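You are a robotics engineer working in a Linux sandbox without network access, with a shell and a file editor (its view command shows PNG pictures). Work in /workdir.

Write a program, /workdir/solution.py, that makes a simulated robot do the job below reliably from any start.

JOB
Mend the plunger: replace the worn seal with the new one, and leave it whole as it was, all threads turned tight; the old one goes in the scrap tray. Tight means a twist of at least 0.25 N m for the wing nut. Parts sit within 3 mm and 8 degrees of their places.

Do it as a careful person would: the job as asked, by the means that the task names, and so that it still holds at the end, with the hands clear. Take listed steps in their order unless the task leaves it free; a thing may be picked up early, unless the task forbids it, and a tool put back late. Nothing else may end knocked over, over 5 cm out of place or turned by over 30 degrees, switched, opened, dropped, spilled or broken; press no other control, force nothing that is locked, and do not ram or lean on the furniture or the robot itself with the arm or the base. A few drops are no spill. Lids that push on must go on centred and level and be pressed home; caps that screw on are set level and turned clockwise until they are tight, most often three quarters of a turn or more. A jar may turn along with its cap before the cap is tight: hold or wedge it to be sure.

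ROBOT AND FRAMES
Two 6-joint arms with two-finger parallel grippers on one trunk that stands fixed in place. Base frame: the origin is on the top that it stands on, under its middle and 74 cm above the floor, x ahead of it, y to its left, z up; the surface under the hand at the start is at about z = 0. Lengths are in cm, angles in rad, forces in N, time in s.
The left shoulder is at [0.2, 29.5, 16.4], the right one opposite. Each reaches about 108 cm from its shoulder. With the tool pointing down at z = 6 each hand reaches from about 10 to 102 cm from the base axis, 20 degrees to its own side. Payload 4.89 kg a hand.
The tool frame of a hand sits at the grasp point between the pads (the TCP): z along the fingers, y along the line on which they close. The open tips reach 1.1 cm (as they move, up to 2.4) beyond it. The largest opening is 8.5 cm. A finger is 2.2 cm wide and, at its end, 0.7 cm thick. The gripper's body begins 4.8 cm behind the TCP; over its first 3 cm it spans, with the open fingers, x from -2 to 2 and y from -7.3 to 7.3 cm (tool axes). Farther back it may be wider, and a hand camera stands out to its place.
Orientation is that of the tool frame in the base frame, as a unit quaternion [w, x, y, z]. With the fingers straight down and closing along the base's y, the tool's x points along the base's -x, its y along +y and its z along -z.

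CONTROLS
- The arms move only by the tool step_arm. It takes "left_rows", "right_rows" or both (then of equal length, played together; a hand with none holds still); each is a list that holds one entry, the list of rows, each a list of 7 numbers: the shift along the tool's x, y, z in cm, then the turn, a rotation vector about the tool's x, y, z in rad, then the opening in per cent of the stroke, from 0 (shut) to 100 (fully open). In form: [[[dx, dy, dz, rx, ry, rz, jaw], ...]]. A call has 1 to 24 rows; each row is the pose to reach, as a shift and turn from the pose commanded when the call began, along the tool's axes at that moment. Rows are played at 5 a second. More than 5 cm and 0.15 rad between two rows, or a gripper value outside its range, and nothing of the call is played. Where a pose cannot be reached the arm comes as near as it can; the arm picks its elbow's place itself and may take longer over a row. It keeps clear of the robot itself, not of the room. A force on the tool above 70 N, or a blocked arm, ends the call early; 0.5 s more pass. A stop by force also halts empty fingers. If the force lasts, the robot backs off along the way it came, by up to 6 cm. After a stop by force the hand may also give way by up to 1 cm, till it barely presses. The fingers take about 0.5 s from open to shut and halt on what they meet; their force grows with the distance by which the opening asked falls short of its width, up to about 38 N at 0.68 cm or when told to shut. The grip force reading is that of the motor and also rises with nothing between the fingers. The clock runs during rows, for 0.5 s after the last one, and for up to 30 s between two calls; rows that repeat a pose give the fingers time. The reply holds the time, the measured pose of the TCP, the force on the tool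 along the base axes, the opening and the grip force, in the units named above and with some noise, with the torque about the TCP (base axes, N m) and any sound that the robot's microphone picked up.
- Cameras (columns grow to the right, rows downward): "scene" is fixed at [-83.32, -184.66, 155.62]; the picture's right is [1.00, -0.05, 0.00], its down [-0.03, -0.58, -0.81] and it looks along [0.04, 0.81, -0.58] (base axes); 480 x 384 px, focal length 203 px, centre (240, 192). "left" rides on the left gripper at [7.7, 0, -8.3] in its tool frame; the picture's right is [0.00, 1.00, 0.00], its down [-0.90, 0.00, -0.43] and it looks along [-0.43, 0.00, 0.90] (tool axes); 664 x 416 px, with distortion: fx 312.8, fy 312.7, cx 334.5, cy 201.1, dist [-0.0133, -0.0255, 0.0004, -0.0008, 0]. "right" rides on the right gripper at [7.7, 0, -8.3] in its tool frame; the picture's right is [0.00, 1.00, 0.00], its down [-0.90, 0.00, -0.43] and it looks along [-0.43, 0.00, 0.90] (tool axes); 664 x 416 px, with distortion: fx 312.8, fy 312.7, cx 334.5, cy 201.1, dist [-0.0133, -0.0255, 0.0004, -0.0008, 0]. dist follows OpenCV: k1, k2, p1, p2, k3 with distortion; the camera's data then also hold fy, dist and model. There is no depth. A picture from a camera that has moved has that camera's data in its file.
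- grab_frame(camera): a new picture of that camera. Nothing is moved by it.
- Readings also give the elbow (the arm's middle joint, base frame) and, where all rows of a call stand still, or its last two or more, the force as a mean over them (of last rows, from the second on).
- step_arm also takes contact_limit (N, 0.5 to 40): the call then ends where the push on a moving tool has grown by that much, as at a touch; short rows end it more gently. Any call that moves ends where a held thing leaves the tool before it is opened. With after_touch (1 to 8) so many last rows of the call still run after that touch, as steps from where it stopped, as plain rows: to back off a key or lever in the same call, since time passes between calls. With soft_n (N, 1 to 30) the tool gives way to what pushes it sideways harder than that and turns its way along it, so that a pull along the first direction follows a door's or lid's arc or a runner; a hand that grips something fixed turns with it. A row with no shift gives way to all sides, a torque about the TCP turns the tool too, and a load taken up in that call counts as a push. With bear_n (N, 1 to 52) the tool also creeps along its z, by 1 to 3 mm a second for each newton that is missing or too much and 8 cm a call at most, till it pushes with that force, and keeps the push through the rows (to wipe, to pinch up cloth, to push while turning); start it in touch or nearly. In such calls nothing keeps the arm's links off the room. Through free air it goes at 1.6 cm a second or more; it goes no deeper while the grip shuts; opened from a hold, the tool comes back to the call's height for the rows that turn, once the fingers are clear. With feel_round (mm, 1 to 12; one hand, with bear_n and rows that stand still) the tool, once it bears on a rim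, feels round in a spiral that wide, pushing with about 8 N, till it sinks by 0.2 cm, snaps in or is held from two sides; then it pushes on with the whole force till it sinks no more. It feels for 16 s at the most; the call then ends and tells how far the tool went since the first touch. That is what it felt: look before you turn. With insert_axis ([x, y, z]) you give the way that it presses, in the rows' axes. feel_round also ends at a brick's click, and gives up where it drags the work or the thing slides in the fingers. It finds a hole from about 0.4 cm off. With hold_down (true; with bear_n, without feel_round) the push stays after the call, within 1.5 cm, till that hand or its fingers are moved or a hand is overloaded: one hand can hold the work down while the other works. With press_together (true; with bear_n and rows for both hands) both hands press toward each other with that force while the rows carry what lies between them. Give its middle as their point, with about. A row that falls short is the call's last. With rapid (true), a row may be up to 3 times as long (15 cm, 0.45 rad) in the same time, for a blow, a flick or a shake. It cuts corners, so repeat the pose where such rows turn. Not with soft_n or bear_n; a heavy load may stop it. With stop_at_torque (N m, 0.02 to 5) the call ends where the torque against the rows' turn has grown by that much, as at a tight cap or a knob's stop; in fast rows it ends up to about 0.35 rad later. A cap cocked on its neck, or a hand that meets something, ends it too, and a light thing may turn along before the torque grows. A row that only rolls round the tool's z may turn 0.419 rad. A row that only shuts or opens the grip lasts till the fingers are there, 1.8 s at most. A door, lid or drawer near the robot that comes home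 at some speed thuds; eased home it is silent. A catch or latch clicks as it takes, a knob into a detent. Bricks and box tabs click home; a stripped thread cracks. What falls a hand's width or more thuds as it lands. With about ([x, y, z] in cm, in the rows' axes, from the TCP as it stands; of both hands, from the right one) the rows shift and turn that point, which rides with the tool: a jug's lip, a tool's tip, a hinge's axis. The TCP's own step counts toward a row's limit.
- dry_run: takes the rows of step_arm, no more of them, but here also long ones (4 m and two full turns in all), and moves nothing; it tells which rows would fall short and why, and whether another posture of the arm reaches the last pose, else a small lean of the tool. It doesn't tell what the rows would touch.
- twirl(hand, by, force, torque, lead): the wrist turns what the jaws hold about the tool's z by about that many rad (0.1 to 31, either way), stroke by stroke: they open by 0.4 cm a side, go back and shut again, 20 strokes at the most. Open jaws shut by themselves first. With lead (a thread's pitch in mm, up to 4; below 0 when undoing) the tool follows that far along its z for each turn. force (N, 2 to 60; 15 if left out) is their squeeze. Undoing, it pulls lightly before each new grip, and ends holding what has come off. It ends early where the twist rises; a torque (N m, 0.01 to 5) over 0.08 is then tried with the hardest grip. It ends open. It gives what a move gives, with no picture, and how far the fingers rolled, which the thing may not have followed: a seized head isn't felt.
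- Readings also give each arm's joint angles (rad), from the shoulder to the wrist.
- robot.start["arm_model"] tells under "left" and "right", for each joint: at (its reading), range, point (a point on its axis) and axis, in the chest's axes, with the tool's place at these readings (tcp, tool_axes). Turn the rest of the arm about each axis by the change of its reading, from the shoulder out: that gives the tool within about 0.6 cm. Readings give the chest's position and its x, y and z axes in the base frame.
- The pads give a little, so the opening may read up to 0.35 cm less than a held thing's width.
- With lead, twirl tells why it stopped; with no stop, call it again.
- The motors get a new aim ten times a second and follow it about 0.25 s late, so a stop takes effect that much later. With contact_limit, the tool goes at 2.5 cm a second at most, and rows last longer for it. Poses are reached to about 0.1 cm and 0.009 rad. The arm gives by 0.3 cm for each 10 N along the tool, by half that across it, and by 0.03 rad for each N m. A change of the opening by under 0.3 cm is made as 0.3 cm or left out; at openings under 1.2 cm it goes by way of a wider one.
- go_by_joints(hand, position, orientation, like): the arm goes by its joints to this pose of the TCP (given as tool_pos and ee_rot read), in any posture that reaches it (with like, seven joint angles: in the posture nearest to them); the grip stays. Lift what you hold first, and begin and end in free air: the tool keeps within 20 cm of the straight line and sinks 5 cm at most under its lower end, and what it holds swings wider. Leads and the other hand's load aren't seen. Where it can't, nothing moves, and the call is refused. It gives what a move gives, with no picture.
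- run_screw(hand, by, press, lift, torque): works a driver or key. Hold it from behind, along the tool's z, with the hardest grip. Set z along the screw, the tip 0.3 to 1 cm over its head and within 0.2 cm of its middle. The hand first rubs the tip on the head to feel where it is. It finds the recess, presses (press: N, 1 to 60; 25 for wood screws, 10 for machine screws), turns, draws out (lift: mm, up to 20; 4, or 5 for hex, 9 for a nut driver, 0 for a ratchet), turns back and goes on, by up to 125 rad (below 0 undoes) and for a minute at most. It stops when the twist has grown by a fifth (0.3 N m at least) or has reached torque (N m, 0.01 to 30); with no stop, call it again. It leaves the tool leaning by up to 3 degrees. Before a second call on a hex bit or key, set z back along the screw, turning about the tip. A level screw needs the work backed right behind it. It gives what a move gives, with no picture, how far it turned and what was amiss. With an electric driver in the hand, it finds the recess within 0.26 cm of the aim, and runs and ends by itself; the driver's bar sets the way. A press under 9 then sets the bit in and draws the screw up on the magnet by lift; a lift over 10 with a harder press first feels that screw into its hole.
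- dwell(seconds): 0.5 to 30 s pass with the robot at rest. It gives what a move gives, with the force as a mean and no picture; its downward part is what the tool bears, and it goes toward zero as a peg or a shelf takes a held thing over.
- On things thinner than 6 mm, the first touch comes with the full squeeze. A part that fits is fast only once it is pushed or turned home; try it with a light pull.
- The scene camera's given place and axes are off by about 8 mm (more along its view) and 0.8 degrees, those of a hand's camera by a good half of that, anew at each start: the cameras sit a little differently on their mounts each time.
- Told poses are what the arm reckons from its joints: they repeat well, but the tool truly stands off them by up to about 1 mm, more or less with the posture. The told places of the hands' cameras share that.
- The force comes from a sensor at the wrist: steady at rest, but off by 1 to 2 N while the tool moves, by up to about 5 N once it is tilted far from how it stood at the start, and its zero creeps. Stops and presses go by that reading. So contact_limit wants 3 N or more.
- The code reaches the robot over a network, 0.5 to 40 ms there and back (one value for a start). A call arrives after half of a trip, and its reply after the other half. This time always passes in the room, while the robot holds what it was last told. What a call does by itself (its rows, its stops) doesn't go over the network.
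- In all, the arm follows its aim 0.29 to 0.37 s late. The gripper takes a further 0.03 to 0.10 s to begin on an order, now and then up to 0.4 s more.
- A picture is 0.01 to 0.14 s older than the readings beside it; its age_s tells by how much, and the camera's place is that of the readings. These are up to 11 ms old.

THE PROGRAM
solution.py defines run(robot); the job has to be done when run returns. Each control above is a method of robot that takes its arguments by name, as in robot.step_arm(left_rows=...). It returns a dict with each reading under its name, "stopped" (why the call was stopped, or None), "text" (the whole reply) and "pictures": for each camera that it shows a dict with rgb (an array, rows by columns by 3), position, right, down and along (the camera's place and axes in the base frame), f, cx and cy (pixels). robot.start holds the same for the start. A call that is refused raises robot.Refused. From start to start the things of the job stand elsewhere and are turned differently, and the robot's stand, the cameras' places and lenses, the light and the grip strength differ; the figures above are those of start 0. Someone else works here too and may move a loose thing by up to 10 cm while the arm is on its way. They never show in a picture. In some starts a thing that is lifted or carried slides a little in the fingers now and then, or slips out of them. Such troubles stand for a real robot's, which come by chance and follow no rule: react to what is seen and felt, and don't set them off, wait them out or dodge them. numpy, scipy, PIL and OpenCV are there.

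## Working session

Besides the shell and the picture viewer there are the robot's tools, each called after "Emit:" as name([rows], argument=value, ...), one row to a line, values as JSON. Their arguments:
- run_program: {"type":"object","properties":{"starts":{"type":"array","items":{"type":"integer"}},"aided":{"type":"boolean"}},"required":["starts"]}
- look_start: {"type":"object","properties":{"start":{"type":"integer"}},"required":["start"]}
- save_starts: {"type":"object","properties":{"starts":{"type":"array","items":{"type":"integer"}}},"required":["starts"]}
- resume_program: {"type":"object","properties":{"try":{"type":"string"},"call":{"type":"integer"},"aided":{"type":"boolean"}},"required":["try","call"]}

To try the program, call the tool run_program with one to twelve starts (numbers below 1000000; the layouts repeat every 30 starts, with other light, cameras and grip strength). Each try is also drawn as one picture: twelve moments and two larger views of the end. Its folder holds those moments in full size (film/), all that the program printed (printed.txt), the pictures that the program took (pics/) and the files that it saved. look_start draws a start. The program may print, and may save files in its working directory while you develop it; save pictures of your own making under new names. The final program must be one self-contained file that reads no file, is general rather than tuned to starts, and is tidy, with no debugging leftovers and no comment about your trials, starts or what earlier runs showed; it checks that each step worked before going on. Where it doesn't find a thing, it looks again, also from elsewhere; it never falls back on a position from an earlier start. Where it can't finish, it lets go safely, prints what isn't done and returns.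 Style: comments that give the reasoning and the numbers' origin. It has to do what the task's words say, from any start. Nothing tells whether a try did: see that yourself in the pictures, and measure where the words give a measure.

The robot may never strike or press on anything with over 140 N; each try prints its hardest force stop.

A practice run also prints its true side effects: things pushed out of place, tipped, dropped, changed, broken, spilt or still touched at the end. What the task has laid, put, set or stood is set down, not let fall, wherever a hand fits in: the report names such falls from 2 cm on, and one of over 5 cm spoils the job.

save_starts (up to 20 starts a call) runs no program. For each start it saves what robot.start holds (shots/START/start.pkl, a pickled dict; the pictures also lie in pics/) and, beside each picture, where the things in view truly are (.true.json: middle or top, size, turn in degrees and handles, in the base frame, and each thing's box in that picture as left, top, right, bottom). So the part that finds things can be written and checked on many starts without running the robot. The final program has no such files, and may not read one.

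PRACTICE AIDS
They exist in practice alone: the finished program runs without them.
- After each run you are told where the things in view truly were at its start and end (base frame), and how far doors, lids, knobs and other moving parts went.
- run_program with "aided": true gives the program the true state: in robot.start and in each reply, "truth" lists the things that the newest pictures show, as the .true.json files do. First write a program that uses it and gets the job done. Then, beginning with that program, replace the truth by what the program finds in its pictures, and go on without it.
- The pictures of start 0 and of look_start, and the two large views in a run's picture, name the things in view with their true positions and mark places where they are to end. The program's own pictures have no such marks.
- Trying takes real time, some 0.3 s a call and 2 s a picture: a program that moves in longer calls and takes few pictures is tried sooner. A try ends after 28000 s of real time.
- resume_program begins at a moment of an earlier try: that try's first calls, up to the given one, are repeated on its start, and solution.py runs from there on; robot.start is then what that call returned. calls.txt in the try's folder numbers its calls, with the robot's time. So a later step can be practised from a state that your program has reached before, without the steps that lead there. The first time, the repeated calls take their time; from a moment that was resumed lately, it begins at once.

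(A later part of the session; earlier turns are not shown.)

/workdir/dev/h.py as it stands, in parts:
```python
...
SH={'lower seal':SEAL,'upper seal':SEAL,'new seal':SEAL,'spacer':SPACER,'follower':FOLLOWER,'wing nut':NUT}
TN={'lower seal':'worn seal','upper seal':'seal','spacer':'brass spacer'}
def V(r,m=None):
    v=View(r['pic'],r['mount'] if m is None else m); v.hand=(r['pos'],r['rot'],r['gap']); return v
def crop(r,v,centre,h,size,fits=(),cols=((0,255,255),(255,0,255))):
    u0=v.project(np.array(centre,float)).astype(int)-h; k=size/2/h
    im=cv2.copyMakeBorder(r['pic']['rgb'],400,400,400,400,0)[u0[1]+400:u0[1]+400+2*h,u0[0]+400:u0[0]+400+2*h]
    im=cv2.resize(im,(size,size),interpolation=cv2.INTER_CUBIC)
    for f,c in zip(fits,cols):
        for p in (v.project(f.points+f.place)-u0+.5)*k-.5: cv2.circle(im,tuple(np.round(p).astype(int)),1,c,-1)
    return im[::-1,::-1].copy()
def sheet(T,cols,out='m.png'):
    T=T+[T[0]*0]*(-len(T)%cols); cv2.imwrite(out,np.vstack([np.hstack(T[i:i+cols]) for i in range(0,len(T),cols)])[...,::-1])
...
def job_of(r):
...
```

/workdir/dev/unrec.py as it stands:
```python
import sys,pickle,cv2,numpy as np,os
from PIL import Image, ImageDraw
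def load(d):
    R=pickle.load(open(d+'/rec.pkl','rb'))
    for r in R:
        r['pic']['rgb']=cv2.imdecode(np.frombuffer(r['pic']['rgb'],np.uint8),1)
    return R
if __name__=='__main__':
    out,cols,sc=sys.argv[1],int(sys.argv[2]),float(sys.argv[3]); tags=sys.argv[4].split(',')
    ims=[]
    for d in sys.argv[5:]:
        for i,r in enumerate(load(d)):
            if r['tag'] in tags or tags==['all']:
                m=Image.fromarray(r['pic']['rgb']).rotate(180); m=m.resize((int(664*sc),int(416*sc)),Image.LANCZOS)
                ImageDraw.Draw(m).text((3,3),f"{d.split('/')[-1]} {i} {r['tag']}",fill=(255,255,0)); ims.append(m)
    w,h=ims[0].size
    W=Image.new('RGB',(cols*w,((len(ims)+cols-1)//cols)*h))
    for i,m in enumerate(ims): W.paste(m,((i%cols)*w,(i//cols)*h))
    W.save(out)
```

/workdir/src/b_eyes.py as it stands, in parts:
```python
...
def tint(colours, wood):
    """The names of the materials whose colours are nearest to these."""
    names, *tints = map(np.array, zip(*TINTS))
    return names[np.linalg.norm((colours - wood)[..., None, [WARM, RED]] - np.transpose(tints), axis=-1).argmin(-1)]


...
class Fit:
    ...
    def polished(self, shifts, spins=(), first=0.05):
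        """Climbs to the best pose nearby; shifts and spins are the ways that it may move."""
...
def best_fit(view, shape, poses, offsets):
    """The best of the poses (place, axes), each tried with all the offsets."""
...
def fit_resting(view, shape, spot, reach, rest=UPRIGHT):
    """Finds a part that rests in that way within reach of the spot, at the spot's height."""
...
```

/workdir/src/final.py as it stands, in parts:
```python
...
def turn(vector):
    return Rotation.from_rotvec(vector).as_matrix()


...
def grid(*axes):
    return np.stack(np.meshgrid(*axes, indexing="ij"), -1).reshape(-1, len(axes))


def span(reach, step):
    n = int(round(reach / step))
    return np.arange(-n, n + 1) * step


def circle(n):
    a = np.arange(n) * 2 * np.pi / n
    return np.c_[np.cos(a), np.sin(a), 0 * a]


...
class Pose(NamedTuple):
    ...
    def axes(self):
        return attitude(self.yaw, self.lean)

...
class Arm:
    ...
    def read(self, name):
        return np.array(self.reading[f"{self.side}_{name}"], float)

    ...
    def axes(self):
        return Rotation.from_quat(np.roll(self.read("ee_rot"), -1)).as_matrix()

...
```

```bash
cd /workdir && sed -n 331,803p src/d_job.py
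```

```text
        self.arm.grip(opening)
        self.hold = None

    def slipped(self):
        """Without the part the jaws shut the rest of the way. Takes note of such a loss and words it."""
        if self.hold is None or self.arm.gap > max(0.12, self.hold.width - 0.6):
            return None
        part, self.hold, self.tried = self.hold.part, None, None
        part.lose(self.arm.position)
        if part in self.stack:
            self.stack.remove(part)
        return f"the {part.name} slipped out"

    def check_grip(self):
        loss = self.slipped()
        if loss:
            raise Trouble(loss)

    @staticmethod
    def grips(part):
        """The ways to take a loose part. Upright, it is best taken as on the rod with the hand upright, the nut
        by the hub's flanks between the wings. Toppled, the jaws close along the line that it is to be turned
        about. Where there is no room for that, it is taken by its wall or anyhow, and moved into the open."""
        shape, place, up, spot = part.shape, part.place, part.axes[:, 2], part.spot
        standing, ways = part.tilt < 0.1, []        # yaw, point, width, floor, cost
        if standing:
            for yaw in yaws_at(place, part.heading if shape.wing else 0.0):
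                askew = abs(wrap(yaw - part.heading, np.pi)) if shape.wing else 0.0
                ways += [(yaw, place + (part.tips + PAD) * Z, part.width, spot[2], 2 * askew)] * int(askew < 0.3)
                ways += [(yaw, place + turn(Z * yaw) @ (0, side * (SEAL.radius - WALL / 2), 1.3), WALL, spot[2] + 0.4, 7)
                         for side in (-1, 1) if shape is SEAL]
        else:
            lower_end = place + shape.waist * up - shape.radius * abs(part.axes[2, 0]) * Z
            step = np.pi if shape.wing or part.on_its_side else np.pi / 12
            ways += [(yaw, lower_end, 2 * shape.radius, spot[2], 0) for yaw in yaws_at(place, part.heading + np.pi / 2, step)]
        for yaw in yaws_at(place) if shape.wing or part.on_its_side else ():
            across = turn(Z * yaw) @ Y
            extent = (part.hull - spot) @ across
            ways.append((yaw, spot + across * (extent.min() + extent.max()) / 2 + 0.6 * Z, np.ptp(extent), spot[2], 12))
        choices = []
        for (yaw, point, width, floor, cost), lean in itertools.product(ways, LEANS):
            pose = grip_pose(point, width, yaw, lean, floor)
            proper = standing and lean == 0 and width == part.width and cost < 1
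            level = level_lean(up @ pose.axes)
            if standing:
                cost += 3 * (not proper) + 6 * abs(lean)
            else:       # let go within 0.35 rad of upright, every part falls on its foot
                cost += abs(lean) + 6 * (max(0, abs(level - allowed(level)) - 0.35) if cost == 0 else 0)
            choices.append(Choice(pose, width + PLAY, cost, point, proper))
        return choices

    def aim_at(self, part):
        """Brings the hand over a loose part and gives its grip, once a look from there finds it still
        where the hand is aimed. None if it is gone or out of reach."""
        def offset(choice):
            return aim.pose.distance(choice.pose) + abs(aim.opening - choice.opening) + (aim.proper != choice.proper)

        for _ in range(5):
            spot = part.spot
            aim = self.approach(self.grips(part), self.blocks(but=part), lambda pose: pose.drawn_back(HOVER))
            if aim is None or not self.see_part(self.look(), part):
                break
            grip = min(self.grips(part), key=offset)
            if offset(grip) < 0.7:
                return grip
        self.shun()
        part.lose(spot)
        return None

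    def pick_up(self, part):
        """Tells whether the grip is the proper one."""
        grip = self.aim_at(part)
        if grip is None:
            raise Trouble(f"the {part.name} is not where the hand can take it")
        self.arm.move(grip.pose.drawn_back(4.0))
        self.arm.feel(grip.pose, 0.3)
        if self.arm.pose.distance(grip.pose) > 0.4 or not self.close_on(
                part, part.place, grip.point, part.width if grip.proper else None):
            self.release(grip.opening)
            self.withdraw(HOVER)
            raise Trouble(f"the {part.name} could not be gripped")
        part.place = None
        self.withdraw(4.0)
        return grip.proper

    def carry_pose(self, spot, yaw, lean):
        """The pose that brings the held part's middle over the spot, and its or a finger's lowest point down to it."""
        axes, hold = attitude(yaw, lean), self.hold
        middle = axes @ (hold.foot + hold.axes[:, 2] * hold.part.shape.height / 2)
        return Pose(spot - middle * (1, 1, 0) - (self.skin(hold.width) @ axes[2]).min() * Z, yaw, lean)

    def set_down(self, pose, floor, opening):
        """Lowers the held part till the floor takes it, and only then lets go."""
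        hold = self.hold
        touched = self.arm.feel(pose.raised(0.6), 0.3) or self.arm.feel(pose.raised(-SLIDE), 0.1, limit=4.0)
        self.check_grip()
        if not touched or self.arm.position[2] > pose.p[2] + SLIDE:
            self.withdraw(HOVER)
            raise Trouble(f"the {hold.part.name} did not come down where it should")
        part, axes = hold.part, self.arm.axes
        part.place, part.axes = self.arm.position + axes @ hold.foot, axes @ hold.axes
        rest = min(part.shape.rests, key=lambda rest: abs(rest[0] - part.tilt))
        part.place, part.axes = part.shape.resting(np.r_[part.spot[:2], floor], part.heading, rest)
        self.release(opening)
        self.withdraw(HOVER)

    def free_spots(self):
        """Places on the bench with room for the open hand, those near the plunger first."""
        spots = grid(np.arange(12, 55, 1.5), np.arange(-45, 28, 1.5), [0])
        spots = spots[flat_distance(spots, RIGHT_BASE) > 30]     # nearer in, the arm's own base is in the way
        blocks = self.blocks() + [Block.box(self.tray[0], *TRAY[:2] / 2, 0, TRAY[2], self.tray[1])]
        blocks += [Block.post(pose.p, 2, 3) for pose in self.failed]
        room = np.min([block.distance_across(spots) for block in blocks], 0)
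        score = np.minimum(room, 7.5) - 0.15 * flat_distance(spots, self.rod)
        for _ in range(25):
            spot = spots[score.argmax()]
            score[flat_distance(spots, spot) < 4] = -np.inf
            yield spot

    def lay_down(self):
        """Stands the held part on the bench, where there is room to take it again. A toppled one is turned as
        far upright as the hand can lean; if that is not enough, the hand will next come from the other side."""
        hold, blocks = self.hold, self.blocks()
        level = level_lean(hold.axes[:, 2])
        lean = allowed(level)
        next_lean = allowed(-np.sign(lean)) if abs(level - lean) > 0.6 else 0.0
        for need, spot in itertools.product((1.5, -np.inf), self.free_spots()):
            choices = [Choice(self.carry_pose(spot, yaw, lean), hold.width + PLAY) for yaw in yaws_at(spot)
                       if self.room([Pose(spot + 2.5 * Z, yaw, next_lean)], hand_points(7.0), blocks) > need]
            choice = self.approach(choices, blocks, lambda pose: pose.raised(4.0), tries=8)
            if choice:
                return self.set_down(choice.pose, 0.0, choice.opening)
        raise Trouble(f"no place was found for the {hold.part.name}")

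    def scrap(self):
        """Sets the worn seal in the tray, in its middle if the hand has room there."""
        opening, level = self.hold.width + 1.0, allowed(level_lean(self.hold.axes[:, 2]))
        for _ in range(5):
            middle, heading = self.tray
            choice = None
            for leans, shifts in (([level], [0 * X]), (LEANS[:5], grid((-2, 0, 2), (-0.8, 0.8), [0]))):
                spots = middle + np.array(shifts) @ turn(Z * heading).T + TRAY_FLOOR * Z
                choice = choice or self.approach(
                    [Choice(self.carry_pose(spot, yaw, lean), opening, 6 * abs(lean - level))
                     for spot in spots for lean in leans for yaw in yaws_at(middle, heading, np.pi / 6)],
                    self.blocks(), lambda pose: pose.raised(12.0))
            if choice is None:
                raise Trouble("the hand cannot get at the scrap tray")
            if not self.see_tray(self.look()):
                self.search("scrap tray", self.see_tray, middle)
            elif flat_distance(middle, self.tray[0]) < 1.0 and abs(wrap(heading - self.tray[1], np.pi)) < 0.15:
                pose = choice.pose._replace(p=choice.pose.p + self.tray[0] - middle)
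                self.arm.move(pose.raised(4.0), speed=2.5)
                self.set_down(pose, TRAY_FLOOR, opening)
                self.scrapped = True
                return
        raise Trouble("the scrap tray does not keep its place")

    # ---- on the rod

    def rod_grip(self, part, height, yaw):
        return grip_pose(self.rod + (height + part.tips + PAD) * Z, part.width, yaw)

    def close_on_rod(self, part, height):
        foot = self.rod + height * Z
        return self.close_on(part, foot, foot + (part.tips + PAD) * Z, part.width)

    def over_rod(self, poses, opening):
        choice = self.approach([Choice(pose, opening) for pose in poses], self.blocks(stack=False),
                               lambda pose: pose.at_height(OVER_ROD))
        if choice is None:
            raise Trouble("the hand cannot get at the plunger")
        return choice.pose

    def leave_rod(self):
        self.arm.resync()
        self.arm.move(self.arm.pose.at_height(OVER_ROD), speed=2.0)

    def grip_on_rod(self, part, height, yaws, opening):
        """Comes down round a part whose foot is at that height on the rod and shuts on it; False if it is not there."""
        pose = self.over_rod([self.rod_grip(part, height, yaw) for yaw in yaws], opening)
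        self.arm.move(pose.at_height(OVER_ROD - 1))
        if self.arm.feel(pose.raised(1.5), 0.4) or self.arm.feel(pose, 0.2) or not self.close_on_rod(part, height):
            self.release(opening)
            self.leave_rod()
            return False
        return True

    def find_on_rod(self, part):
        """The picture tells at what height the part may hang, the jaws whether it does. One that is not
        down on its seat is drawn off again."""
        self.arm.opening = STROKE
        if not self.travel(Pose(self.rod + (OVER_ROD + 2) * Z, 0.0)):
            return False
        view = self.look()
        fit = max((fit_resting(view, part.shape, self.rod + z * Z, 0.0) for z in np.arange(part.seat, ROD_TOP + 0.3, 0.25)),
                  key=lambda fit: fit.match)
        if part is self.nut:
            if fit.match > GOOD:
                self.stack.append(part)
                self.nut_height = ROD_TOP
                self.undo_nut()
            return fit.match > GOOD
        part.axes = np.eye(3)
        hanging = [fit.place[2]] if fit.match > GOOD and fit.place[2] > part.seat + 0.6 else []
        for height in hanging + [part.seat]:
            if self.grip_on_rod(part, height, yaws_at(self.rod), part.width + PLAY):
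                self.stack.append(part)
                if height == part.seat:
                    self.release(part.width + PLAY)
                    self.leave_rod()
                else:
                    self.draw_off()
                return True
        return False

    def slide(self, height):
        """Moves the held part along the rod. Its bore has only 0.1 cm of play and can catch on the thread's edge."""
        way = int(np.sign(height - self.arm.pose.p[2]))
        for _ in range(4):
            caught = self.arm.feel(self.arm.pose.at_height(height), 0.3, limit=8.0)
            self.check_grip()
            if caught:
                self.arm.feel_round(3.0, way)
                self.check_grip()
            if way * (self.arm.position[2] - height) > -0.3:
                return True
        return False

    def draw_off(self):
        part = self.hold.part
        if not self.slide(OVER_ROD):
            raise Trouble(f"the {part.name} sticks on the rod")
        if part in self.stack:
            self.stack.remove(part)

    def take_off(self, part):
        part.axes = np.eye(3)
        if not self.grip_on_rod(part, part.seat, yaws_at(self.rod), part.width + PLAY):
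            raise Trouble(f"the {part.name} could not be gripped on the rod")
        self.draw_off()

    def onto_rod(self, yaws, depth):
        """Lowers the held part over the rod's end, by depth at the most; tells the pose at which it is
        on its seat and whether it touched."""
        part = self.hold.part
        seat = self.over_rod([self.carry_pose(self.rod + part.seat * Z, yaw, 0.0) for yaw in yaws], part.width + PLAY)
        end = seat.raised(ROD_TOP - part.seat)
        self.arm.move(end.raised(SLIDE + 0.5))
        touched = self.arm.feel(end.raised(0.4), 0.2, limit=4.0) or self.arm.feel(end.raised(-depth), 0.1, limit=4.0)
        self.check_grip()
        return seat, touched

    def put_on(self, part):
        seat, touched = self.onto_rod(yaws_at(self.rod), 1.0)
        if touched:
            self.arm.feel_round(5.0, -1)
            self.check_grip()
        if self.arm.position[2] > seat.p[2] + SLIDE:
            self.slide(seat.p[2] + SLIDE - 0.3)
        touched = self.arm.feel(self.arm.pose.at_height(seat.p[2] - SLIDE), 0.1, limit=8.0)
        self.check_grip()
        if not touched or self.arm.position[2] > seat.p[2] + SLIDE:
            self.draw_off()
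            raise Trouble(f"the {part.name} did not go down on its seat")
        self.release(part.width + PLAY)
        self.stack.append(part)
        self.leave_rod()

    # ---- the wing nut

    def sweeps(self, yaws, angle):
        """Those of the yaws from which the wrist and the room allow a stroke by that angle, the best first."""
        skin, blocks, middle = self.skin(WINGS_FREE), self.blocks(stack=False), arm_heading(self.rod)
        low = self.rod_grip(self.nut, self.nut.seat, 0.0)
        fine = [yaw for yaw in yaws if abs(yaw + angle - middle) < WRIST_RANGE
                and self.room([low._replace(yaw=yaw), low._replace(yaw=yaw + angle)], skin, blocks) > 1.0]
        return sorted(fine, key=lambda yaw: abs(yaw + angle / 2 - middle))

    def see_wings(self):
        """Finds how the nut is turned, from over the rod; from another side, should the light dazzle."""
        for swing in (0, 1.0, -1.0):
            yaw = self.arm.pose.yaw if swing == 0 else arm_heading(self.rod) + swing
            if self.travel(Pose(self.rod + OVER_ROD * Z, yaw)):
                fit = fit_resting(self.look(), NUT, self.rod + self.nut_height * Z, 0.0)
                if fit.match > 0.42:
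                    self.nut.axes = fit.axes
                    return
        raise Trouble("the wing nut is not on the rod where it should be")

    def grip_nut(self, angle):
        self.arm.opening = WINGS_FREE
        self.see_wings()
        yaws = self.sweeps(yaws_at(self.rod, self.nut.heading, np.pi), angle)
        if not self.grip_on_rod(self.nut, self.nut_height, yaws, WINGS_FREE):
            raise Trouble("the fingers missed the wing nut's hub")

    def stroke(self, angle, **options):
        """Turns the gripped nut and goes with it along the thread; True if the twist stopped it."""
        yaw = self.arm.pose.yaw
        stopped = self.arm.nudge(PITCH * angle / (2 * np.pi) * Z, angle, **options)
        self.nut_height += PITCH * (self.arm.pose.yaw - yaw) / (2 * np.pi)
        self.check_grip()
        return stopped

    def regrip_nut(self, angle):
        self.release(WINGS_FREE)
        self.arm.nudge(angle=angle, rate=0.4)
        self.nut.axes = turn(Z * self.arm.pose.yaw)
        if not self.close_on_rod(self.nut, self.nut_height):
            raise Trouble("the fingers missed the wing nut's hub")

    def threaded(self):
        """A pull of 0.3 cm meets 6 to 10 N while the thread holds, and next to none once the nut is free."""
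        before = self.arm.force[2]
        self.arm.nudge(0.3 * Z)
        pull = before - self.arm.force[2]
        self.arm.nudge(-0.3 * Z)
        self.check_grip()
        return pull > 3.0

    def undo_nut(self):
        """Half turns by the hub until, near the rod's end, a light pull lifts the nut."""
        self.grip_nut(np.pi)
        while self.nut_height < ROD_TOP + 0.6:
            self.stroke(np.pi)
            if self.nut_height > ROD_TOP - 0.3 and not self.threaded():
                self.arm.resync()
                return self.draw_off()
            self.regrip_nut(-np.pi)
        raise Trouble("the wing nut does not come off")

    def start_nut(self):
        """Sets the nut on the rod's end and turns it till the thread holds it."""
        _, touched = self.onto_rod(self.sweeps(yaws_at(self.rod), -np.pi)[:3], 0.4)
        self.nut_height = ROD_TOP
        if not touched or self.stroke(-np.pi, rate=0.2, stop_at_torque=0.15) or not self.threaded():
            self.arm.resync()
            self.draw_off()
            raise Trouble("the wing nut did not take the thread")
        self.release(WINGS_FREE)
        self.stack.append(self.nut)
        self.leave_rod()

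    def do_up_nut(self):
        """Runs the nut down in half turns until the twist rises, which must be at the follower."""
        if self.nut_height > self.nut.seat + 0.2:
            self.grip_nut(-np.pi)
            while not self.stroke(-np.pi, rate=0.2, stop_at_torque=0.15) and self.nut_height > self.nut.seat - 0.3:
                self.regrip_nut(np.pi)
            self.release(WINGS_FREE)
            self.leave_rod()
            if self.nut_height > self.nut.seat + 0.3:
                self.undo_nut()
                raise Trouble("the wing nut jams before it is down")
        self.nut_height = self.nut.seat
        self.tighten()

    def tighten(self):
        """The hub slips in the pads at about 0.3 N m, so for the last bit the fingers' edges push the wings,
        in small steps: the twist is read at rest after each."""
        for _ in range(6):
            self.see_wings()
            yaws = self.sweeps(yaws_at(self.rod, self.nut.heading - 0.4, np.pi), -1.4)
            pose = self.over_rod([Pose(self.rod + (self.nut.seat + 0.5 + tip(PUSHING)) * Z, yaw) for yaw in yaws], PUSHING)
            self.arm.move(pose.raised(2.8))
            twist = 0.0
            if not self.arm.feel(pose, 0.3):
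                zero = self.arm.twist
                while twist < TIGHT and self.arm.pose.yaw > pose.yaw - 1.2:
                    if twist < 0.1:
                        rest = pose.yaw - 1.25 - self.arm.pose.yaw
                        self.arm.nudge(angle=max(-0.6, rest), rate=0.03, stop_at_torque=0.12)
                    self.arm.nudge(angle=-0.01)
                    twist = self.arm.twist - zero
                self.arm.nudge(angle=0.3)
            self.leave_rod()
            if twist >= TIGHT:
                self.tight = True
                return
        raise Trouble("the wing nut did not get tight")

    # ---- the whole

    def inspect(self):
        """A last look: the plunger stands whole and the worn seal lies in the tray."""
        self.arm.opening = STROKE
        self.travel(Pose(self.rod + (OVER_ROD + 4) * Z, 0.0))
        if fit_plunger(self.look(), self.plunger_shape(), self.rod, 0.3).match < 0.42:
            raise Trouble("the plunger does not look as it should")
        self.search("worn seal", lambda view: self.see_tray(view) and self.see_part(view, self.worn), self.tray[0])
        self.scrapped = self.inspected = self.in_tray(self.worn.spot)

    def fit_next(self):
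        """A part goes on the rod only from its proper grip; taken otherwise, it is first stood in the open."""
        part = self.wanted[len(self.stack)]
        if not self.pick_up(part):
            self.shun()
        elif part is self.nut:
            self.start_nut()
        else:
            self.put_on(part)

    def step(self):
        """Does what is due next, going by where each part is, so that the job goes on after any mishap."""
        missing = [part for part in self.parts if part.place is None and part not in self.stack]
        if self.wanted is None:
            self.get_bearings()
        elif self.hold:
            self.scrap() if self.hold.part is self.worn else self.lay_down()
        elif missing:
            self.recover(missing[0])
        elif self.stack != self.wanted[:len(self.stack)]:
            self.undo_nut() if self.stack[-1] is self.nut else self.take_off(self.stack[-1])
        elif not self.scrapped:
            self.pick_up(self.worn)
        elif self.stack != self.wanted:
            self.fit_next()
        elif not self.tight:
            self.do_up_nut()
        else:
            self.inspect()

    def back_off(self):
        """After a mishap: gets the hand clear of the plunger."""
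        self.arm.resync()
        self.shun()
        if self.rod is not None and flat_distance(self.arm.position, self.rod) < 2 and self.arm.position[2] < OVER_ROD - 0.5:
            if self.hold and self.hold.part not in self.stack and not self.slide(OVER_ROD):
                self.hold.part.lose(self.rod)
            if self.arm.position[2] < OVER_ROD - 0.5:
                self.release(WINGS_FREE)
                self.leave_rod()

    def undone(self):
        todo = [(not self.scrapped, "the worn seal is not in the scrap tray"),
                (self.stack != self.wanted, "the plunger is not rebuilt on the new seal"),
                (not self.tight, "the wing nut is not tightened"), (not self.inspected, "the last look is lacking")]
        return [text for open_, text in todo if open_]

    def run(self):
        """A job without mishap takes 17 steps. It is given up once the same mishap has come six times."""
        mishaps, shaken = [], False
        for _ in range(120):
            try:
                if shaken:
                    shaken = False
                    self.back_off()
                self.step()
            except (Trouble, self.robot.Refused) as mishap:
                mishaps.append(self.slipped() or str(mishap))
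                print(f"Mishap: {mishaps[-1]}.")
                shaken = True
                if mishaps.count(mishaps[-1]) == 6:
                    break
            if self.inspected:
                print("Done: the new seal is in, the wing nut tight and the worn seal in the scrap tray.")
                return
        self.give_up()

    def give_up(self):
        try:
            self.back_off()
            if self.hold:
                self.lay_down()
            self.visit(AHEAD[0])
        except (Trouble, self.robot.Refused) as mishap:
            print(f"Mishap: {mishap}")
        print("Not done: " + "; ".join(self.undone()) + ".")


def run(robot):
    Job(robot).run()
```

```bash
cd /workdir && grep -n "TROUBLE\|END\|see wing\|Mishap\|Done" data/035_start4/log.txt | tail -30; cat runs/035_start4/printed.txt | tail; ls runs/035_start23/pics | head -80; cat dev/h.py; cat dev/t20.py
```

```text
13:[96 200]   see wing nut True [ 22.28 -18.8   -0.  ] tilt 180 m 0.77 w 0.68 TOPPLED pic 8 err [ 0.18 -7.7 ] true tilt 14
16:[101 218]   see wing nut True [ 22.2  -18.72   0.  ] tilt 180 m 0.74 w 0.61 TOPPLED pic 9 err [ 0.1  -7.62] true tilt 14
103:[281 654]   see wing nut True [ 22.21 -18.71   0.  ] tilt 180 m 0.72 w 0.56 TOPPLED pic 20 err [ 0.11 -7.61] true tilt 14
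118:[298 698]   see wing nut True [22.19 11.94  0.  ] tilt 90 m 0.71 w 0.69 TOPPLED pic 21 err [-0.11  0.04] true tilt 90
123:[306 716] TROUBLE in lay_down the right arm did not get to [ 25.8 -11.5  14.3] [ 25.78 -11.55  14.21]
127:[310 722]   see wing nut True [ 31.05 -15.36  -0.  ] tilt 180 m 0.76 w 0.73 TOPPLED pic 22 err [-0.15 -0.06] true tilt 172
130:[314 729]   see wing nut True [ 31.07 -15.29   0.  ] tilt 180 m 0.63 w 0.57 TOPPLED pic 23 err [-0.13  0.01] true tilt 172
134:[318 736]   see wing nut False  pic 24 true ([31.2, -15.3, 1.4], 172)
135:[318 736] TROUBLE in pick_up the wing nut is not where the hand can take it [ 26.33 -15.33   8.18]
139:[322 746]   see wing nut True [ 31.06 -15.35   0.  ] tilt 180 m 0.77 w 0.70 TOPPLED pic 25 err [-0.14 -0.05] true tilt 172
142:[326 752]   see wing nut True [ 31.07 -15.29  -0.  ] tilt 180 m 0.65 w 0.60 TOPPLED pic 26 err [-0.13  0.01] true tilt 172
147:[330 752]   see wing nut True [ 31.03 -15.32  -0.  ] tilt 180 m 0.60 w 0.51 TOPPLED pic 27 err [-0.17 -0.02] true tilt 172
186:[354 799]   see wing nut True [26.95 -7.29  0.  ] tilt 90 m 0.67 w 0.57 SHIFTED pic 28 err [-0.05  0.11] true tilt 90
188:[359 816]   see wing nut False  pic 29 true ([27.0, -7.4, 1.2], 90)
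189:[359 816] TROUBLE in pick_up the wing nut is not where the hand can take it [25.25 -6.13  9.19]
193:[364 833]   see wing nut True [26.93 -7.49 -0.  ] tilt 90 m 0.63 w 0.58 TOPPLED pic 30 err [-0.07 -0.09] true tilt 90
195:[367 840]   see wing nut True [27.28 -7.49 -0.  ] tilt 119 m 0.56 w 0.52 TOPPLED pic 31 err [ 0.28 -0.09] true tilt 90
198:[370 845]   see wing nut True [26.93 -7.36 -0.  ] tilt 90 m 0.66 w 0.52 TOPPLED pic 32 err [-0.07  0.04] true tilt 90
229:[389 885]   see wing nut True [ 38.2 -35.4  -0. ] tilt 0 m 0.69 w 0.54 SHIFTED pic 33 err [-0.1  0.1] true tilt 0
231:[392 897]   see wing nut True [ 38.31 -35.4   -0.  ] tilt 0 m 0.69 w 0.64  pic 34 err [0.01 0.1 ] true tilt 0
263:[489 1104] END []
Mishap: the wing nut slipped out.
Mishap: the wing nut is not where the hand can take it.
Mishap: the wing nut is not where the hand can take it.
Done: the new seal is in, the wing nut tight and the worn seal in the scrap tray.
000_left.json
000_left.png
000_right.json
000_right.png
000_scene.json
000_scene.png
013_right.json
013_right.png
016_right.json
016_right.png
020_right.json
020_right.png
023_right.json
023_right.png
027_right.json
027_right.png
030_right.json
030_right.png
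035_right.json
035_right.png
038_right.json
038_right.png
126_right.json
126_right.png
130_right.json
130_right.png
134_right.json
134_right.png
150_right.json
150_right.png
154_right.json
154_right.png
160_right.json
160_right.png
194_right.json
194_right.png
197_right.json
197_right.png
209_right.json
209_right.png
221_right.json
221_right.png
239_right.json
239_right.png
248_right.json
248_right.png
251_right.json
251_right.png
253_right.json
253_right.png
272_right.json
272_right.png
292_right.json
292_right.png
312_right.json
312_right.png
316_right.json
316_right.png
319_right.json
319_right.png
322_right.json
322_right.png
325_right.json
325_right.png
328_right.json
328_right.png
332_right.json
332_right.png
335_right.json
335_right.png
338_right.json
338_right.png
341_right.json
341_right.png
345_right.json
345_right.png
348_right.json
348_right.png
352_right.json
352_right.png
import sys,time; sys.path.insert(0,'dev')
exec(open('src/final.py').read())
from unrec import load
np.set_printoptions(precision=2,suppress=True,linewidth=200)
SH={'lower seal':SEAL,'upper seal':SEAL,'new seal':SEAL,'spacer':SPACER,'follower':FOLLOWER,'wing nut':NUT}
TN={'lower seal':'worn seal','upper seal':'seal','spacer':'brass spacer'}
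def V(r,m=None):
    v=View(r['pic'],r['mount'] if m is None else m); v.hand=(r['pos'],r['rot'],r['gap']); return v
def crop(r,v,centre,h,size,fits=(),cols=((0,255,255),(255,0,255))):
    u0=v.project(np.array(centre,float)).astype(int)-h; k=size/2/h
    im=cv2.copyMakeBorder(r['pic']['rgb'],400,400,400,400,0)[u0[1]+400:u0[1]+400+2*h,u0[0]+400:u0[0]+400+2*h]
    im=cv2.resize(im,(size,size),interpolation=cv2.INTER_CUBIC)
    for f,c in zip(fits,cols):
        for p in (v.project(f.points+f.place)-u0+.5)*k-.5: cv2.circle(im,tuple(np.round(p).astype(int)),1,c,-1)
    return im[::-1,::-1].copy()
def sheet(T,cols,out='m.png'):
    T=T+[T[0]*0]*(-len(T)%cols); cv2.imwrite(out,np.vstack([np.hstack(T[i:i+cols]) for i in range(0,len(T),cols)])[...,::-1])
class Fake:
    class Refused(Exception): pass
    start=dict(right_tool_pos=[30,-5,20.5],right_ee_rot=[0,0,1,0],right_finger_gap=8.5,left_tool_pos=[56,4,34],left_ee_rot=[0,0,1,0],left_finger_gap=8.5)
def truths(R):
    T={}
    for r in R:
        for t in r['truth'] or []:
            if 'centre' in t: T.setdefault(t['name'],t)
    return T
def job_of(r):
    j=Job(Fake()); j.mount=r['mount']; j.rod=r['rod']; j.tray=r['tray']; j.worn=j.stack[0]; j.worn.tint='grey'; j.wood=r.get('wood')
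    if r['leaflet']: j.leaflet=Block(*r['leaflet'],(0,0))
    j.stack=[p for p in j.parts if p.name in r['stack']]
    for p in j.parts:
        q=r['places'][p.name]
        if isinstance(q,tuple): p.place,p.axes=q
        else: p.place=q
    j.by={p.name:p for p in j.parts}
    return j
exec(open('dev/h.py').read())
# search for a lost part in the recorded search pictures; args: run dir, part, first, last
d,name=sys.argv[1:3]; R=load('data/'+d); wood=BenchMap(V(R[1],R[-1]['mount']),0.).wood
for i in range(int(sys.argv[3]),min(len(R),int(sys.argv[4]))):
    r=R[i]; j=job_of(r); j.wood=wood; p=j.by[name]; p.place=None; v=V(r); t0=time.time()
    t=[t for t in r['truth'] or [] if t['name']==TN.get(name,name) and 'centre' in t]
    ok=j.see_part(v,p)
    print(i,ok,*((p.spot,'tilt %.0f roll %.0f m %.2f w %.2f'%(np.degrees(p.tilt),np.degrees(np.arcsin(p.axes[2,0])),Fit(v,p.shape,p.place,p.axes).match,Fit(v,p.shape,p.place,p.axes).weakest)) if ok else ()),t and (t[0]['centre'],t[0]['tilt']),'%.0fs'%(time.time()-t0),flush=True)
```

```bash
cd /workdir && cat dev/wrap.py; cat dev/e15.py; cat dev/sum.sh; cat dev/t22.py
```

```text
# ======== development wrapper (not part of the final program)
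import pickle, traceback, time as _time
np.set_printoptions(precision=2, suppress=True, linewidth=200)
LOG = open('log.txt', 'w'); REC = []; STATE = dict(truth={}, n=0, t=0, tag=[], now={}, dry=0)
def log(*a): print(f"[{STATE['n']} {STATE['t']:.0f}]", *a, file=LOG, flush=True)
def true_name(job, part):
    return {'lower seal': 'worn seal', 'upper seal': 'seal', 'spacer': 'brass spacer'}.get(part.name, part.name)
class Spy:
    def __init__(s, robot): s.r, s.start, s.Refused = robot, robot.start, robot.Refused
    def __getattr__(s, name):
        def call(**kw):
            try: out = getattr(s.r, name)(**kw)
            except s.Refused as e: log('  REFUSED', name, str(e)[:150]); STATE['n'] += 1; raise
            STATE['n'] += 1; STATE['t'] = out.get('time', STATE['t']); STATE['last'] = out
            if name == 'dry_run':
                if 'fall short' in out['text']: log('  dry:', out['text'][:150].replace('\n', ' '))
            elif name != 'grab_frame':
                extra = [l for l in out['text'].split('\n') if l and not l.startswith(('left', 'right', 'chest', 'head', 'time', 'stopped'))]
                if 'feel_round' in kw: log('  FEELROUND', kw['feel_round'], kw.get('insert_axis'), out['right_tool_pos'])
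                if out['stopped'] or extra: log('  stop:', (out['stopped'] or '').replace('stopped in ', '').replace('(right hand): the force on the tool changed by as much as was asked', 'touch').split(';')[0][:70], out['right_tool_pos'], out['right_contact_force'], 'gap', out['right_finger_gap'], *extra)
                print(STATE['n'], STATE['t'], STATE['tag'][-1:], out['right_tool_pos'], out.get('right_mean force', out['right_contact_force']), out['right_wrist_torque'], out['right_finger_gap'], out['right_finger_force'], file=CALLS, flush=True)
            for t in out.get('truth') or []:
                if 'centre' in t:
                    old = STATE['truth'].get(t['name']); j = STATE.get('job')
                    if name == 'grab_frame' and old and j and np.linalg.norm(np.subtract(old['centre'], t['centre'])) > .4 and (t['name'] in ('leaflet', 'scrap tray')):
                        log('  MOVED', t['name'], old['centre'], '->', t['centre'], old['yaw'], t['yaw'], t['tilt'])
                    STATE['truth'][t['name']] = t
            return out
        return call
CALLS = open('calls_dev.txt', 'w')
def traced(name):
    f = getattr(Job, name)
    def g(s, *a, **k):
        STATE['tag'].append(name); lab = ' '.join(x.name for x in a if isinstance(x, Part)) or (s.hold.part.name if s.hold else '')
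        log(name, lab)
        try:
            out = f(s, *a, **k)
            if out is False: log(name, '-> False')
            return out
        except Trouble as e:
            if not getattr(e, 'told', 0): log('TROUBLE in', name, e, s.arm.position); e.told = 1
            raise
        finally: STATE['tag'].pop()
    setattr(Job, name, g)
for _n in 'park_left survey calibrate undo_nut lay_down take_off scrap pick_up put_on start_nut do_up_nut tighten search recover find_on_rod inspect back_off give_up'.split():
    traced(_n)
_look = Job.look
def look(s):
    v = _look(s); out = STATE['last']; p = dict(out['pictures']['right']); p['rgb'] = cv2.imencode('.png', p['rgb'])[1].tobytes()
    REC.append(dict(tag=STATE['tag'][-1] if STATE['tag'] else '', n=STATE['n'], pic=p, pos=s.arm.position, rot=s.arm.axes, gap=s.arm.gap, truth=out.get('truth'), mount=s.mount, rod=s.rod,
                    held=s.hold and s.hold.part.name, stack=[q.name for q in s.stack], places={q.name: (q.place, q.axes) for q in s.parts}, tray=s.tray, wood=s.wood,
                    leaflet=s.leaflet and (s.leaflet.normals, s.leaflet.offsets)))
    STATE['now'] = {t['name']: t for t in out.get('truth') or [] if 'centre' in t}
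    return v
Job.look = look
_see = Job.see_part
def see_part(s, view, part, *a):
    was = None if part.place is None else part.spot
    ok = _see(s, view, part, *a); t = STATE['truth'].get(true_name(s, part))
    note = 'SHIFTED' if ok and was is not None and flat_distance(was, part.spot) > 1 else 'TOPPLED' if ok and part.tilt > .1 else ''
    f = ok and Fit(view, part.shape, part.place, part.axes)
    log('  see', part.name, ok, *((part.spot, 'tilt %.0f m %.2f w %.2f' % (np.degrees(part.tilt), f.match, f.weakest)) if ok else ()), note, f'pic {len(REC) - 1}',
        *(('err', (part.spot - t['centre'])[:2], 'true tilt', t['tilt']) if t and ok else ('true', t and (t['centre'], t['tilt']))))
    return ok
Job.see_part = see_part
_appr = Job.approach
def approach(s, *a, **k):
    c = _appr(s, *a, **k); p = c and c.pose; log('  approach', p and (p.p, float(round(p.yaw, 2)), float(round(p.lean, 2)), float(round(c.opening, 1))), 'LEAN' if p and abs(p.lean) > .1 else ''); return c
Job.approach = approach
_cal = Job.get_bearings
def get_bearings(s):
    _cal(s); log('  mount', s.mount * (1, 1, 1, 57, 57, 57), 'rod', s.rod, 'worn', s.worn.name, 'wood', s.wood, 'leaflet', s.leaflet is not None)
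Job.get_bearings = get_bearings
_close = Job.close_on
def close_on(s, part, foot, point, width=None):
    ok = _close(s, part, foot, point, width)
    if ok and width is None: log('  NOTE odd grip', width, s.arm.gap)
    if not ok: log('  close failed', part.name, s.arm.gap)
    return ok
Job.close_on = close_on
_ti = Job.tighten
def tighten(s):
    log('  NOTE nut height before tighten', round(STATE.get('nh', 0), 2)); _ti(s)
Job.tighten = tighten
_nu = Arm.nudge
def nudge(s, shift=(0, 0, 0), angle=0.0, **k):
    r = _nu(s, shift, angle, **k)
    if STATE['tag'][-1:] == ['tighten']: log('  twist', round(angle, 3), round(s.pose.yaw, 3), s.twist)
    return r
Arm.nudge = nudge
_st = Job.stroke
def stroke(s, *a, **k):
    r = _st(s, *a, **k); STATE['nh'] = s.nut_height; return r
Job.stroke = stroke
_init = Job.__init__
def init(s, robot): _init(s, robot); STATE['job'] = s
Job.__init__ = init
_run = run
def run(robot):
    try: _run(Spy(robot)); log('END', STATE['job'].undone())
    except Exception as e:
        log('FAIL', traceback.format_exc()[-900:]); print('FAIL', repr(e)[:100])
        try: STATE['job'].look(); log(STATE['now'])
        except Exception: pass
    pickle.dump(REC, open('rec.pkl', 'wb'))

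# drop test: two of the parts are let go once in mid-air, to give the recovery real work
import random
_ld = Job.lay_down
DROP = {}
def drop(s, spot, rng):
    part = s.hold.part
    lean = rng.choice([-0.5, -0.25, 0.25, 0.45])
    c = s.approach([Choice(s.carry_pose(spot, yaw, lean), s.hold.width + PLAY) for yaw in yaws_at(spot)], s.blocks(), lambda p: p.raised(15.0), tries=6)
    if c:
        log('  NOTE drop', part.name, spot, lean); s.arm.grip(STROKE); s.hold = None; part.lose(spot)
    return bool(c)
def due(s):
    if not DROP:
        DROP['rng'] = rng = random.Random(int(s.rod[0] * 1000) + SEED); DROP['todo'] = rng.sample(['wing nut', 'follower', 'upper seal', 'spacer', 'lower seal', 'wing nut'], 2)
    if s.hold.part.name in DROP['todo']:
        DROP['todo'].remove(s.hold.part.name)
        for spot in s.free_spots():
            if drop(s, spot + (s.rod - spot) * DROP['rng'].uniform(0, 0.35), DROP['rng']): return True
def lay_down(s): return due(s) or _ld(s)
_sc = Job.scrap
def scrap(s): return due(s) or _sc(s)
Job.lay_down, Job.scrap = lay_down, scrap
SEED = 1
# summary of the last batch's logs
cd /workdir; N=${1:-$(ls -d runs/* | tail -1 | sed 's/runs\/\([0-9]*\)_.*/\1/')}
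for d in $(ls -d runs/${N}_* | sort -t t -k3 -n); do echo "== $d"; mkdir -p data/${d#runs/}; cp $d/rec.pkl $d/log.txt data/${d#runs/}/ 2>/dev/null; grep -E "MOVED|SHIFTED|TOPPLED|TROUBLE|REFUSED|LEAN|FEELROUND|False|FAIL|Error|END|None|failed|recover|dry:|since|sound|heard|NOTE" $d/log.txt | cut -c1-${2:-160} | awk '!(/dry:/ && c++>1)' | head -${3:-20}; done; date
exec(open('dev/h.py').read())
T=[]
for d,name,idx in (('028_start18','wing nut',(8,)),('028_start1','follower',(10,11)),('028_start11','wing nut',(8,9)),('028_start7','follower',(10,11,12)),('028_start7','spacer',(18,19))):
    R=load('data/'+d)
    for i in idx:
        r=R[i]; v=V(r); j=job_of(r); t=[t for q in R[i:i+4] for t in q['truth'] if t['name']==TN.get(name,name) and 'centre' in t][0]; c=np.array(t['centre'])
        f=max([fit_resting(v,SH[name],c*(1,1,0),1.8,rest) for rest in SH[name].rests],key=lambda f:f.weakest)
        S=loose_spots(v,j.blocks(loose=False)); D=[round(float(flat_distance(s,c)),1) for s in S]
        print(d,i,t['tilt'],'m%.2f w%.2f share %.2f'%(f.match,f.weakest,f.share),tint(f.colour,j.wood),len(S),min(D),np.argmin(D))
        T.append(crop(r,v,c,int(2600/np.linalg.norm(v.eye-c)),240))
sheet(T,5)
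```

```bash
cd /workdir && cat > dev/t23.py <<'EOF'
exec(open('dev/h.py').read())
T=[]
for d,name,idx in (('035_start23','wing nut',(8,9,10,24,25,26)),('035_start4','wing nut',(22,23,24,27,28,29))):
    R=load('data/'+d)
    for i in idx:
        r=R[i]; v=V(r); j=job_of(r); t=[t for q in R[i:i+4] for t in q['truth'] if t['name']==TN.get(name,name) and 'centre' in t][0]; c=np.array(t['centre'])
        f=max([fit_resting(v,SH[name],c*(1,1,0),1.8,rest) for rest in SH[name].rests],key=lambda f:f.weakest)
        print(d,i,t['tilt'],'m%.2f w%.2f share %.2f'%(f.match,f.weakest,f.share),tint(f.colour,j.wood))
        T.append(crop(r,v,c,int(1600/np.linalg.norm(v.eye-c)),260,[f]))
sheet(T,6)
EOF
python3 dev/t23.py
```

```text
035_start23 8 156 m0.71 w0.66 share 1.00 brass
035_start23 9 156 m0.51 w0.45 share 1.00 brass
035_start23 10 156 m0.71 w0.64 share 1.00 brass
035_start23 24 157 m0.37 w0.30 share 1.00 brass
035_start23 25 157 m0.68 w0.62 share 1.00 brass
035_start23 26 157 m0.39 w0.35 share 1.00 brass
035_start4 22 172 m0.76 w0.73 share 1.00 brass
035_start4 23 172 m0.59 w0.50 share 1.00 brass
035_start4 24 172 m0.38 w0.29 share 1.00 brass
035_start4 27 172 m0.60 w0.50 share 1.00 brass
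035_start4 28 90 m0.67 w0.57 share 1.00 brass
035_start4 29 90 m0.52 w0.24 share 1.00 brass
```

View /workdir/m.png

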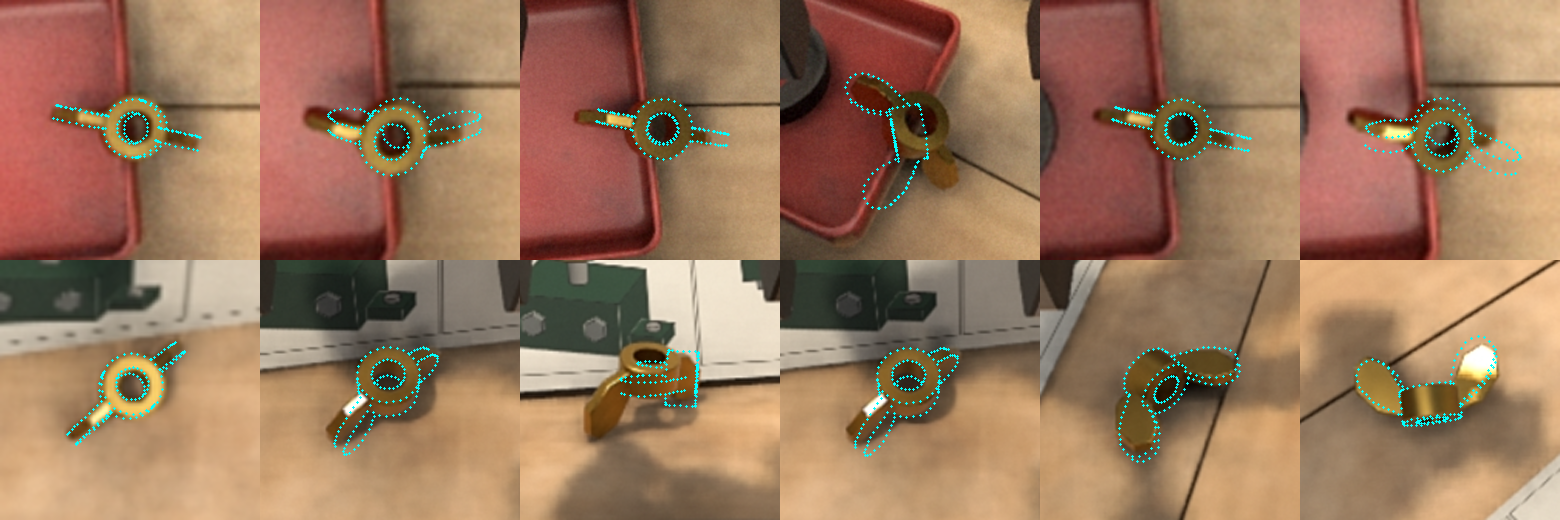

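```bash
cd /workdir && cat > dev/t24.py <<'EOF'
exec(open('dev/h.py').read())
def lying(shape,spot,axes): return spot - axes[:, 2] * (1, 1, 0) * shape.height / 2 - (shape.hull @ axes[2]).min() * Z, axes
def fit_leaning(view, shape, spot, axes):
    leans = np.vstack([0*X]+[circle(6*k)*0.2*k for k in (1,2,3)])
    poses=[lying(shape,spot,turn(lean)@turn(Z*swing)@axes) for lean in leans for swing in (span(0.2,0.2) if shape.wing else [0])]
    step = np.clip(np.linalg.norm(view.eye - spot) / 200, 0.12, 0.2)
    return best_fit(view,shape,poses,grid(span(1.2,step),span(1.2,step),[0])).polished([X,Y],[X,Y,Z],first=0.1)
T=[]
for d,name,idx in (('035_start23','wing nut',(8,9,10,24,25,26)),('035_start4','wing nut',(22,23,24,27,28,29))):
    R=load('data/'+d); prior=None
    for i in idx:
        r=R[i]; v=V(r); j=job_of(r); t=[t for q in R[i:i+4] for t in q['truth'] if t['name']==TN.get(name,name) and 'centre' in t][0]; c=np.array(t['centre'])
        t0=time.time()
        f=max([fit_resting(v,SH[name],c*(1,1,0),1.8,rest) for rest in SH[name].rests],key=lambda f:f.weakest); t1=time.time()
        G=[fit_leaning(v,SH[name],q.spot*(1,1,0),q.axes) for q in [f]+[prior]*(prior is not None)]
        g=max(G,key=lambda f:f.weakest); prior=g
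        print(d,i,t['tilt'],c,'m%.2f w%.2f'%(f.match,f.weakest),'|',*['m%.2f w%.2f tilt %.0f'%(q.match,q.weakest,np.degrees(np.arccos(q.axes[2,2])))+str(q.place+q.axes[:,2]*1.4) for q in G],'%.1f %.1f'%(t1-t0,time.time()-t1))
        T.append(crop(r,v,c,int(1600/np.linalg.norm(v.eye-c)),260,[g]))
sheet(T,6)
EOF
python3 dev/t24.py
```

```text
035_start23 8 156 [ 29.3 -14.2   2.2] m0.71 w0.66 | m0.73 w0.67 tilt 6[ 29.31 -14.32   1.6 ] 1.2 0.6
035_start23 9 156 [ 29.3 -14.2   2.2] m0.51 w0.45 | m0.73 w0.68 tilt 157[ 29.12 -14.23   2.05] m0.59 w0.55 tilt 32[ 29.05 -14.12   1.78] 1.0 1.1
035_start23 10 156 [ 29.3 -14.2   2.2] m0.71 w0.64 | m0.80 w0.74 tilt 158[ 29.32 -14.25   2.24] m0.79 w0.74 tilt 160[ 29.31 -14.28   2.2 ] 2.6 2.1
035_start23 24 157 [ 29.3 -14.2   2.2] m0.37 w0.30 | m0.21 w0.10 tilt 99[ 28.97 -13.57   1.6 ] m0.68 w0.55 tilt 158[ 29.32 -14.28   2.17] 2.8 2.2
035_start23 25 157 [ 29.3 -14.2   2.2] m0.68 w0.62 | m0.70 w0.57 tilt 159[ 29.27 -14.31   2.24] m0.71 w0.57 tilt 159[ 29.27 -14.3    2.21] 1.2 1.5
035_start23 26 157 [ 29.3 -14.2   2.2] m0.39 w0.35 | m0.61 w0.52 tilt 24[ 28.81 -14.71   1.73] m0.68 w0.61 tilt 158[ 29.17 -14.3    2.2 ] 1.3 1.2
035_start4 22 172 [ 31.2 -15.3   1.4] m0.76 w0.73 | m0.76 w0.72 tilt 173[ 31.11 -15.36   1.42] 1.3 0.6
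035_start4 23 172 [ 31.2 -15.3   1.4] m0.59 w0.50 | m0.76 w0.69 tilt 170[ 31.18 -15.2    1.47] m0.76 w0.69 tilt 170[ 31.13 -15.21   1.56] 2.3 2.2
035_start4 24 172 [ 31.2 -15.3   1.4] m0.38 w0.29 | m0.28 w0.11 tilt 84[ 32.58 -15.79   1.18] m0.64 w0.39 tilt 171[ 31.   -15.29   1.53] 2.2 2.1
035_start4 27 172 [ 31.2 -15.3   1.4] m0.60 w0.50 | m0.76 w0.69 tilt 171[ 31.18 -15.22   1.47] m0.75 w0.68 tilt 170[ 31.15 -15.23   1.52] 2.3 2.3
035_start4 28 90 [27.  -7.4  1.2] m0.67 w0.57 | m0.72 w0.61 tilt 90[26.95 -7.36  1.13] m0.19 w-0.11 tilt 134[ 31.89 -15.17   2.3 ] 2.3 2.0
035_start4 29 90 [27.  -7.4  1.2] m0.52 w0.24 | m0.51 w0.28 tilt 88[26.89 -7.34  1.24] m0.51 w0.26 tilt 88[26.9  -7.34  1.22] 2.3 2.1
```

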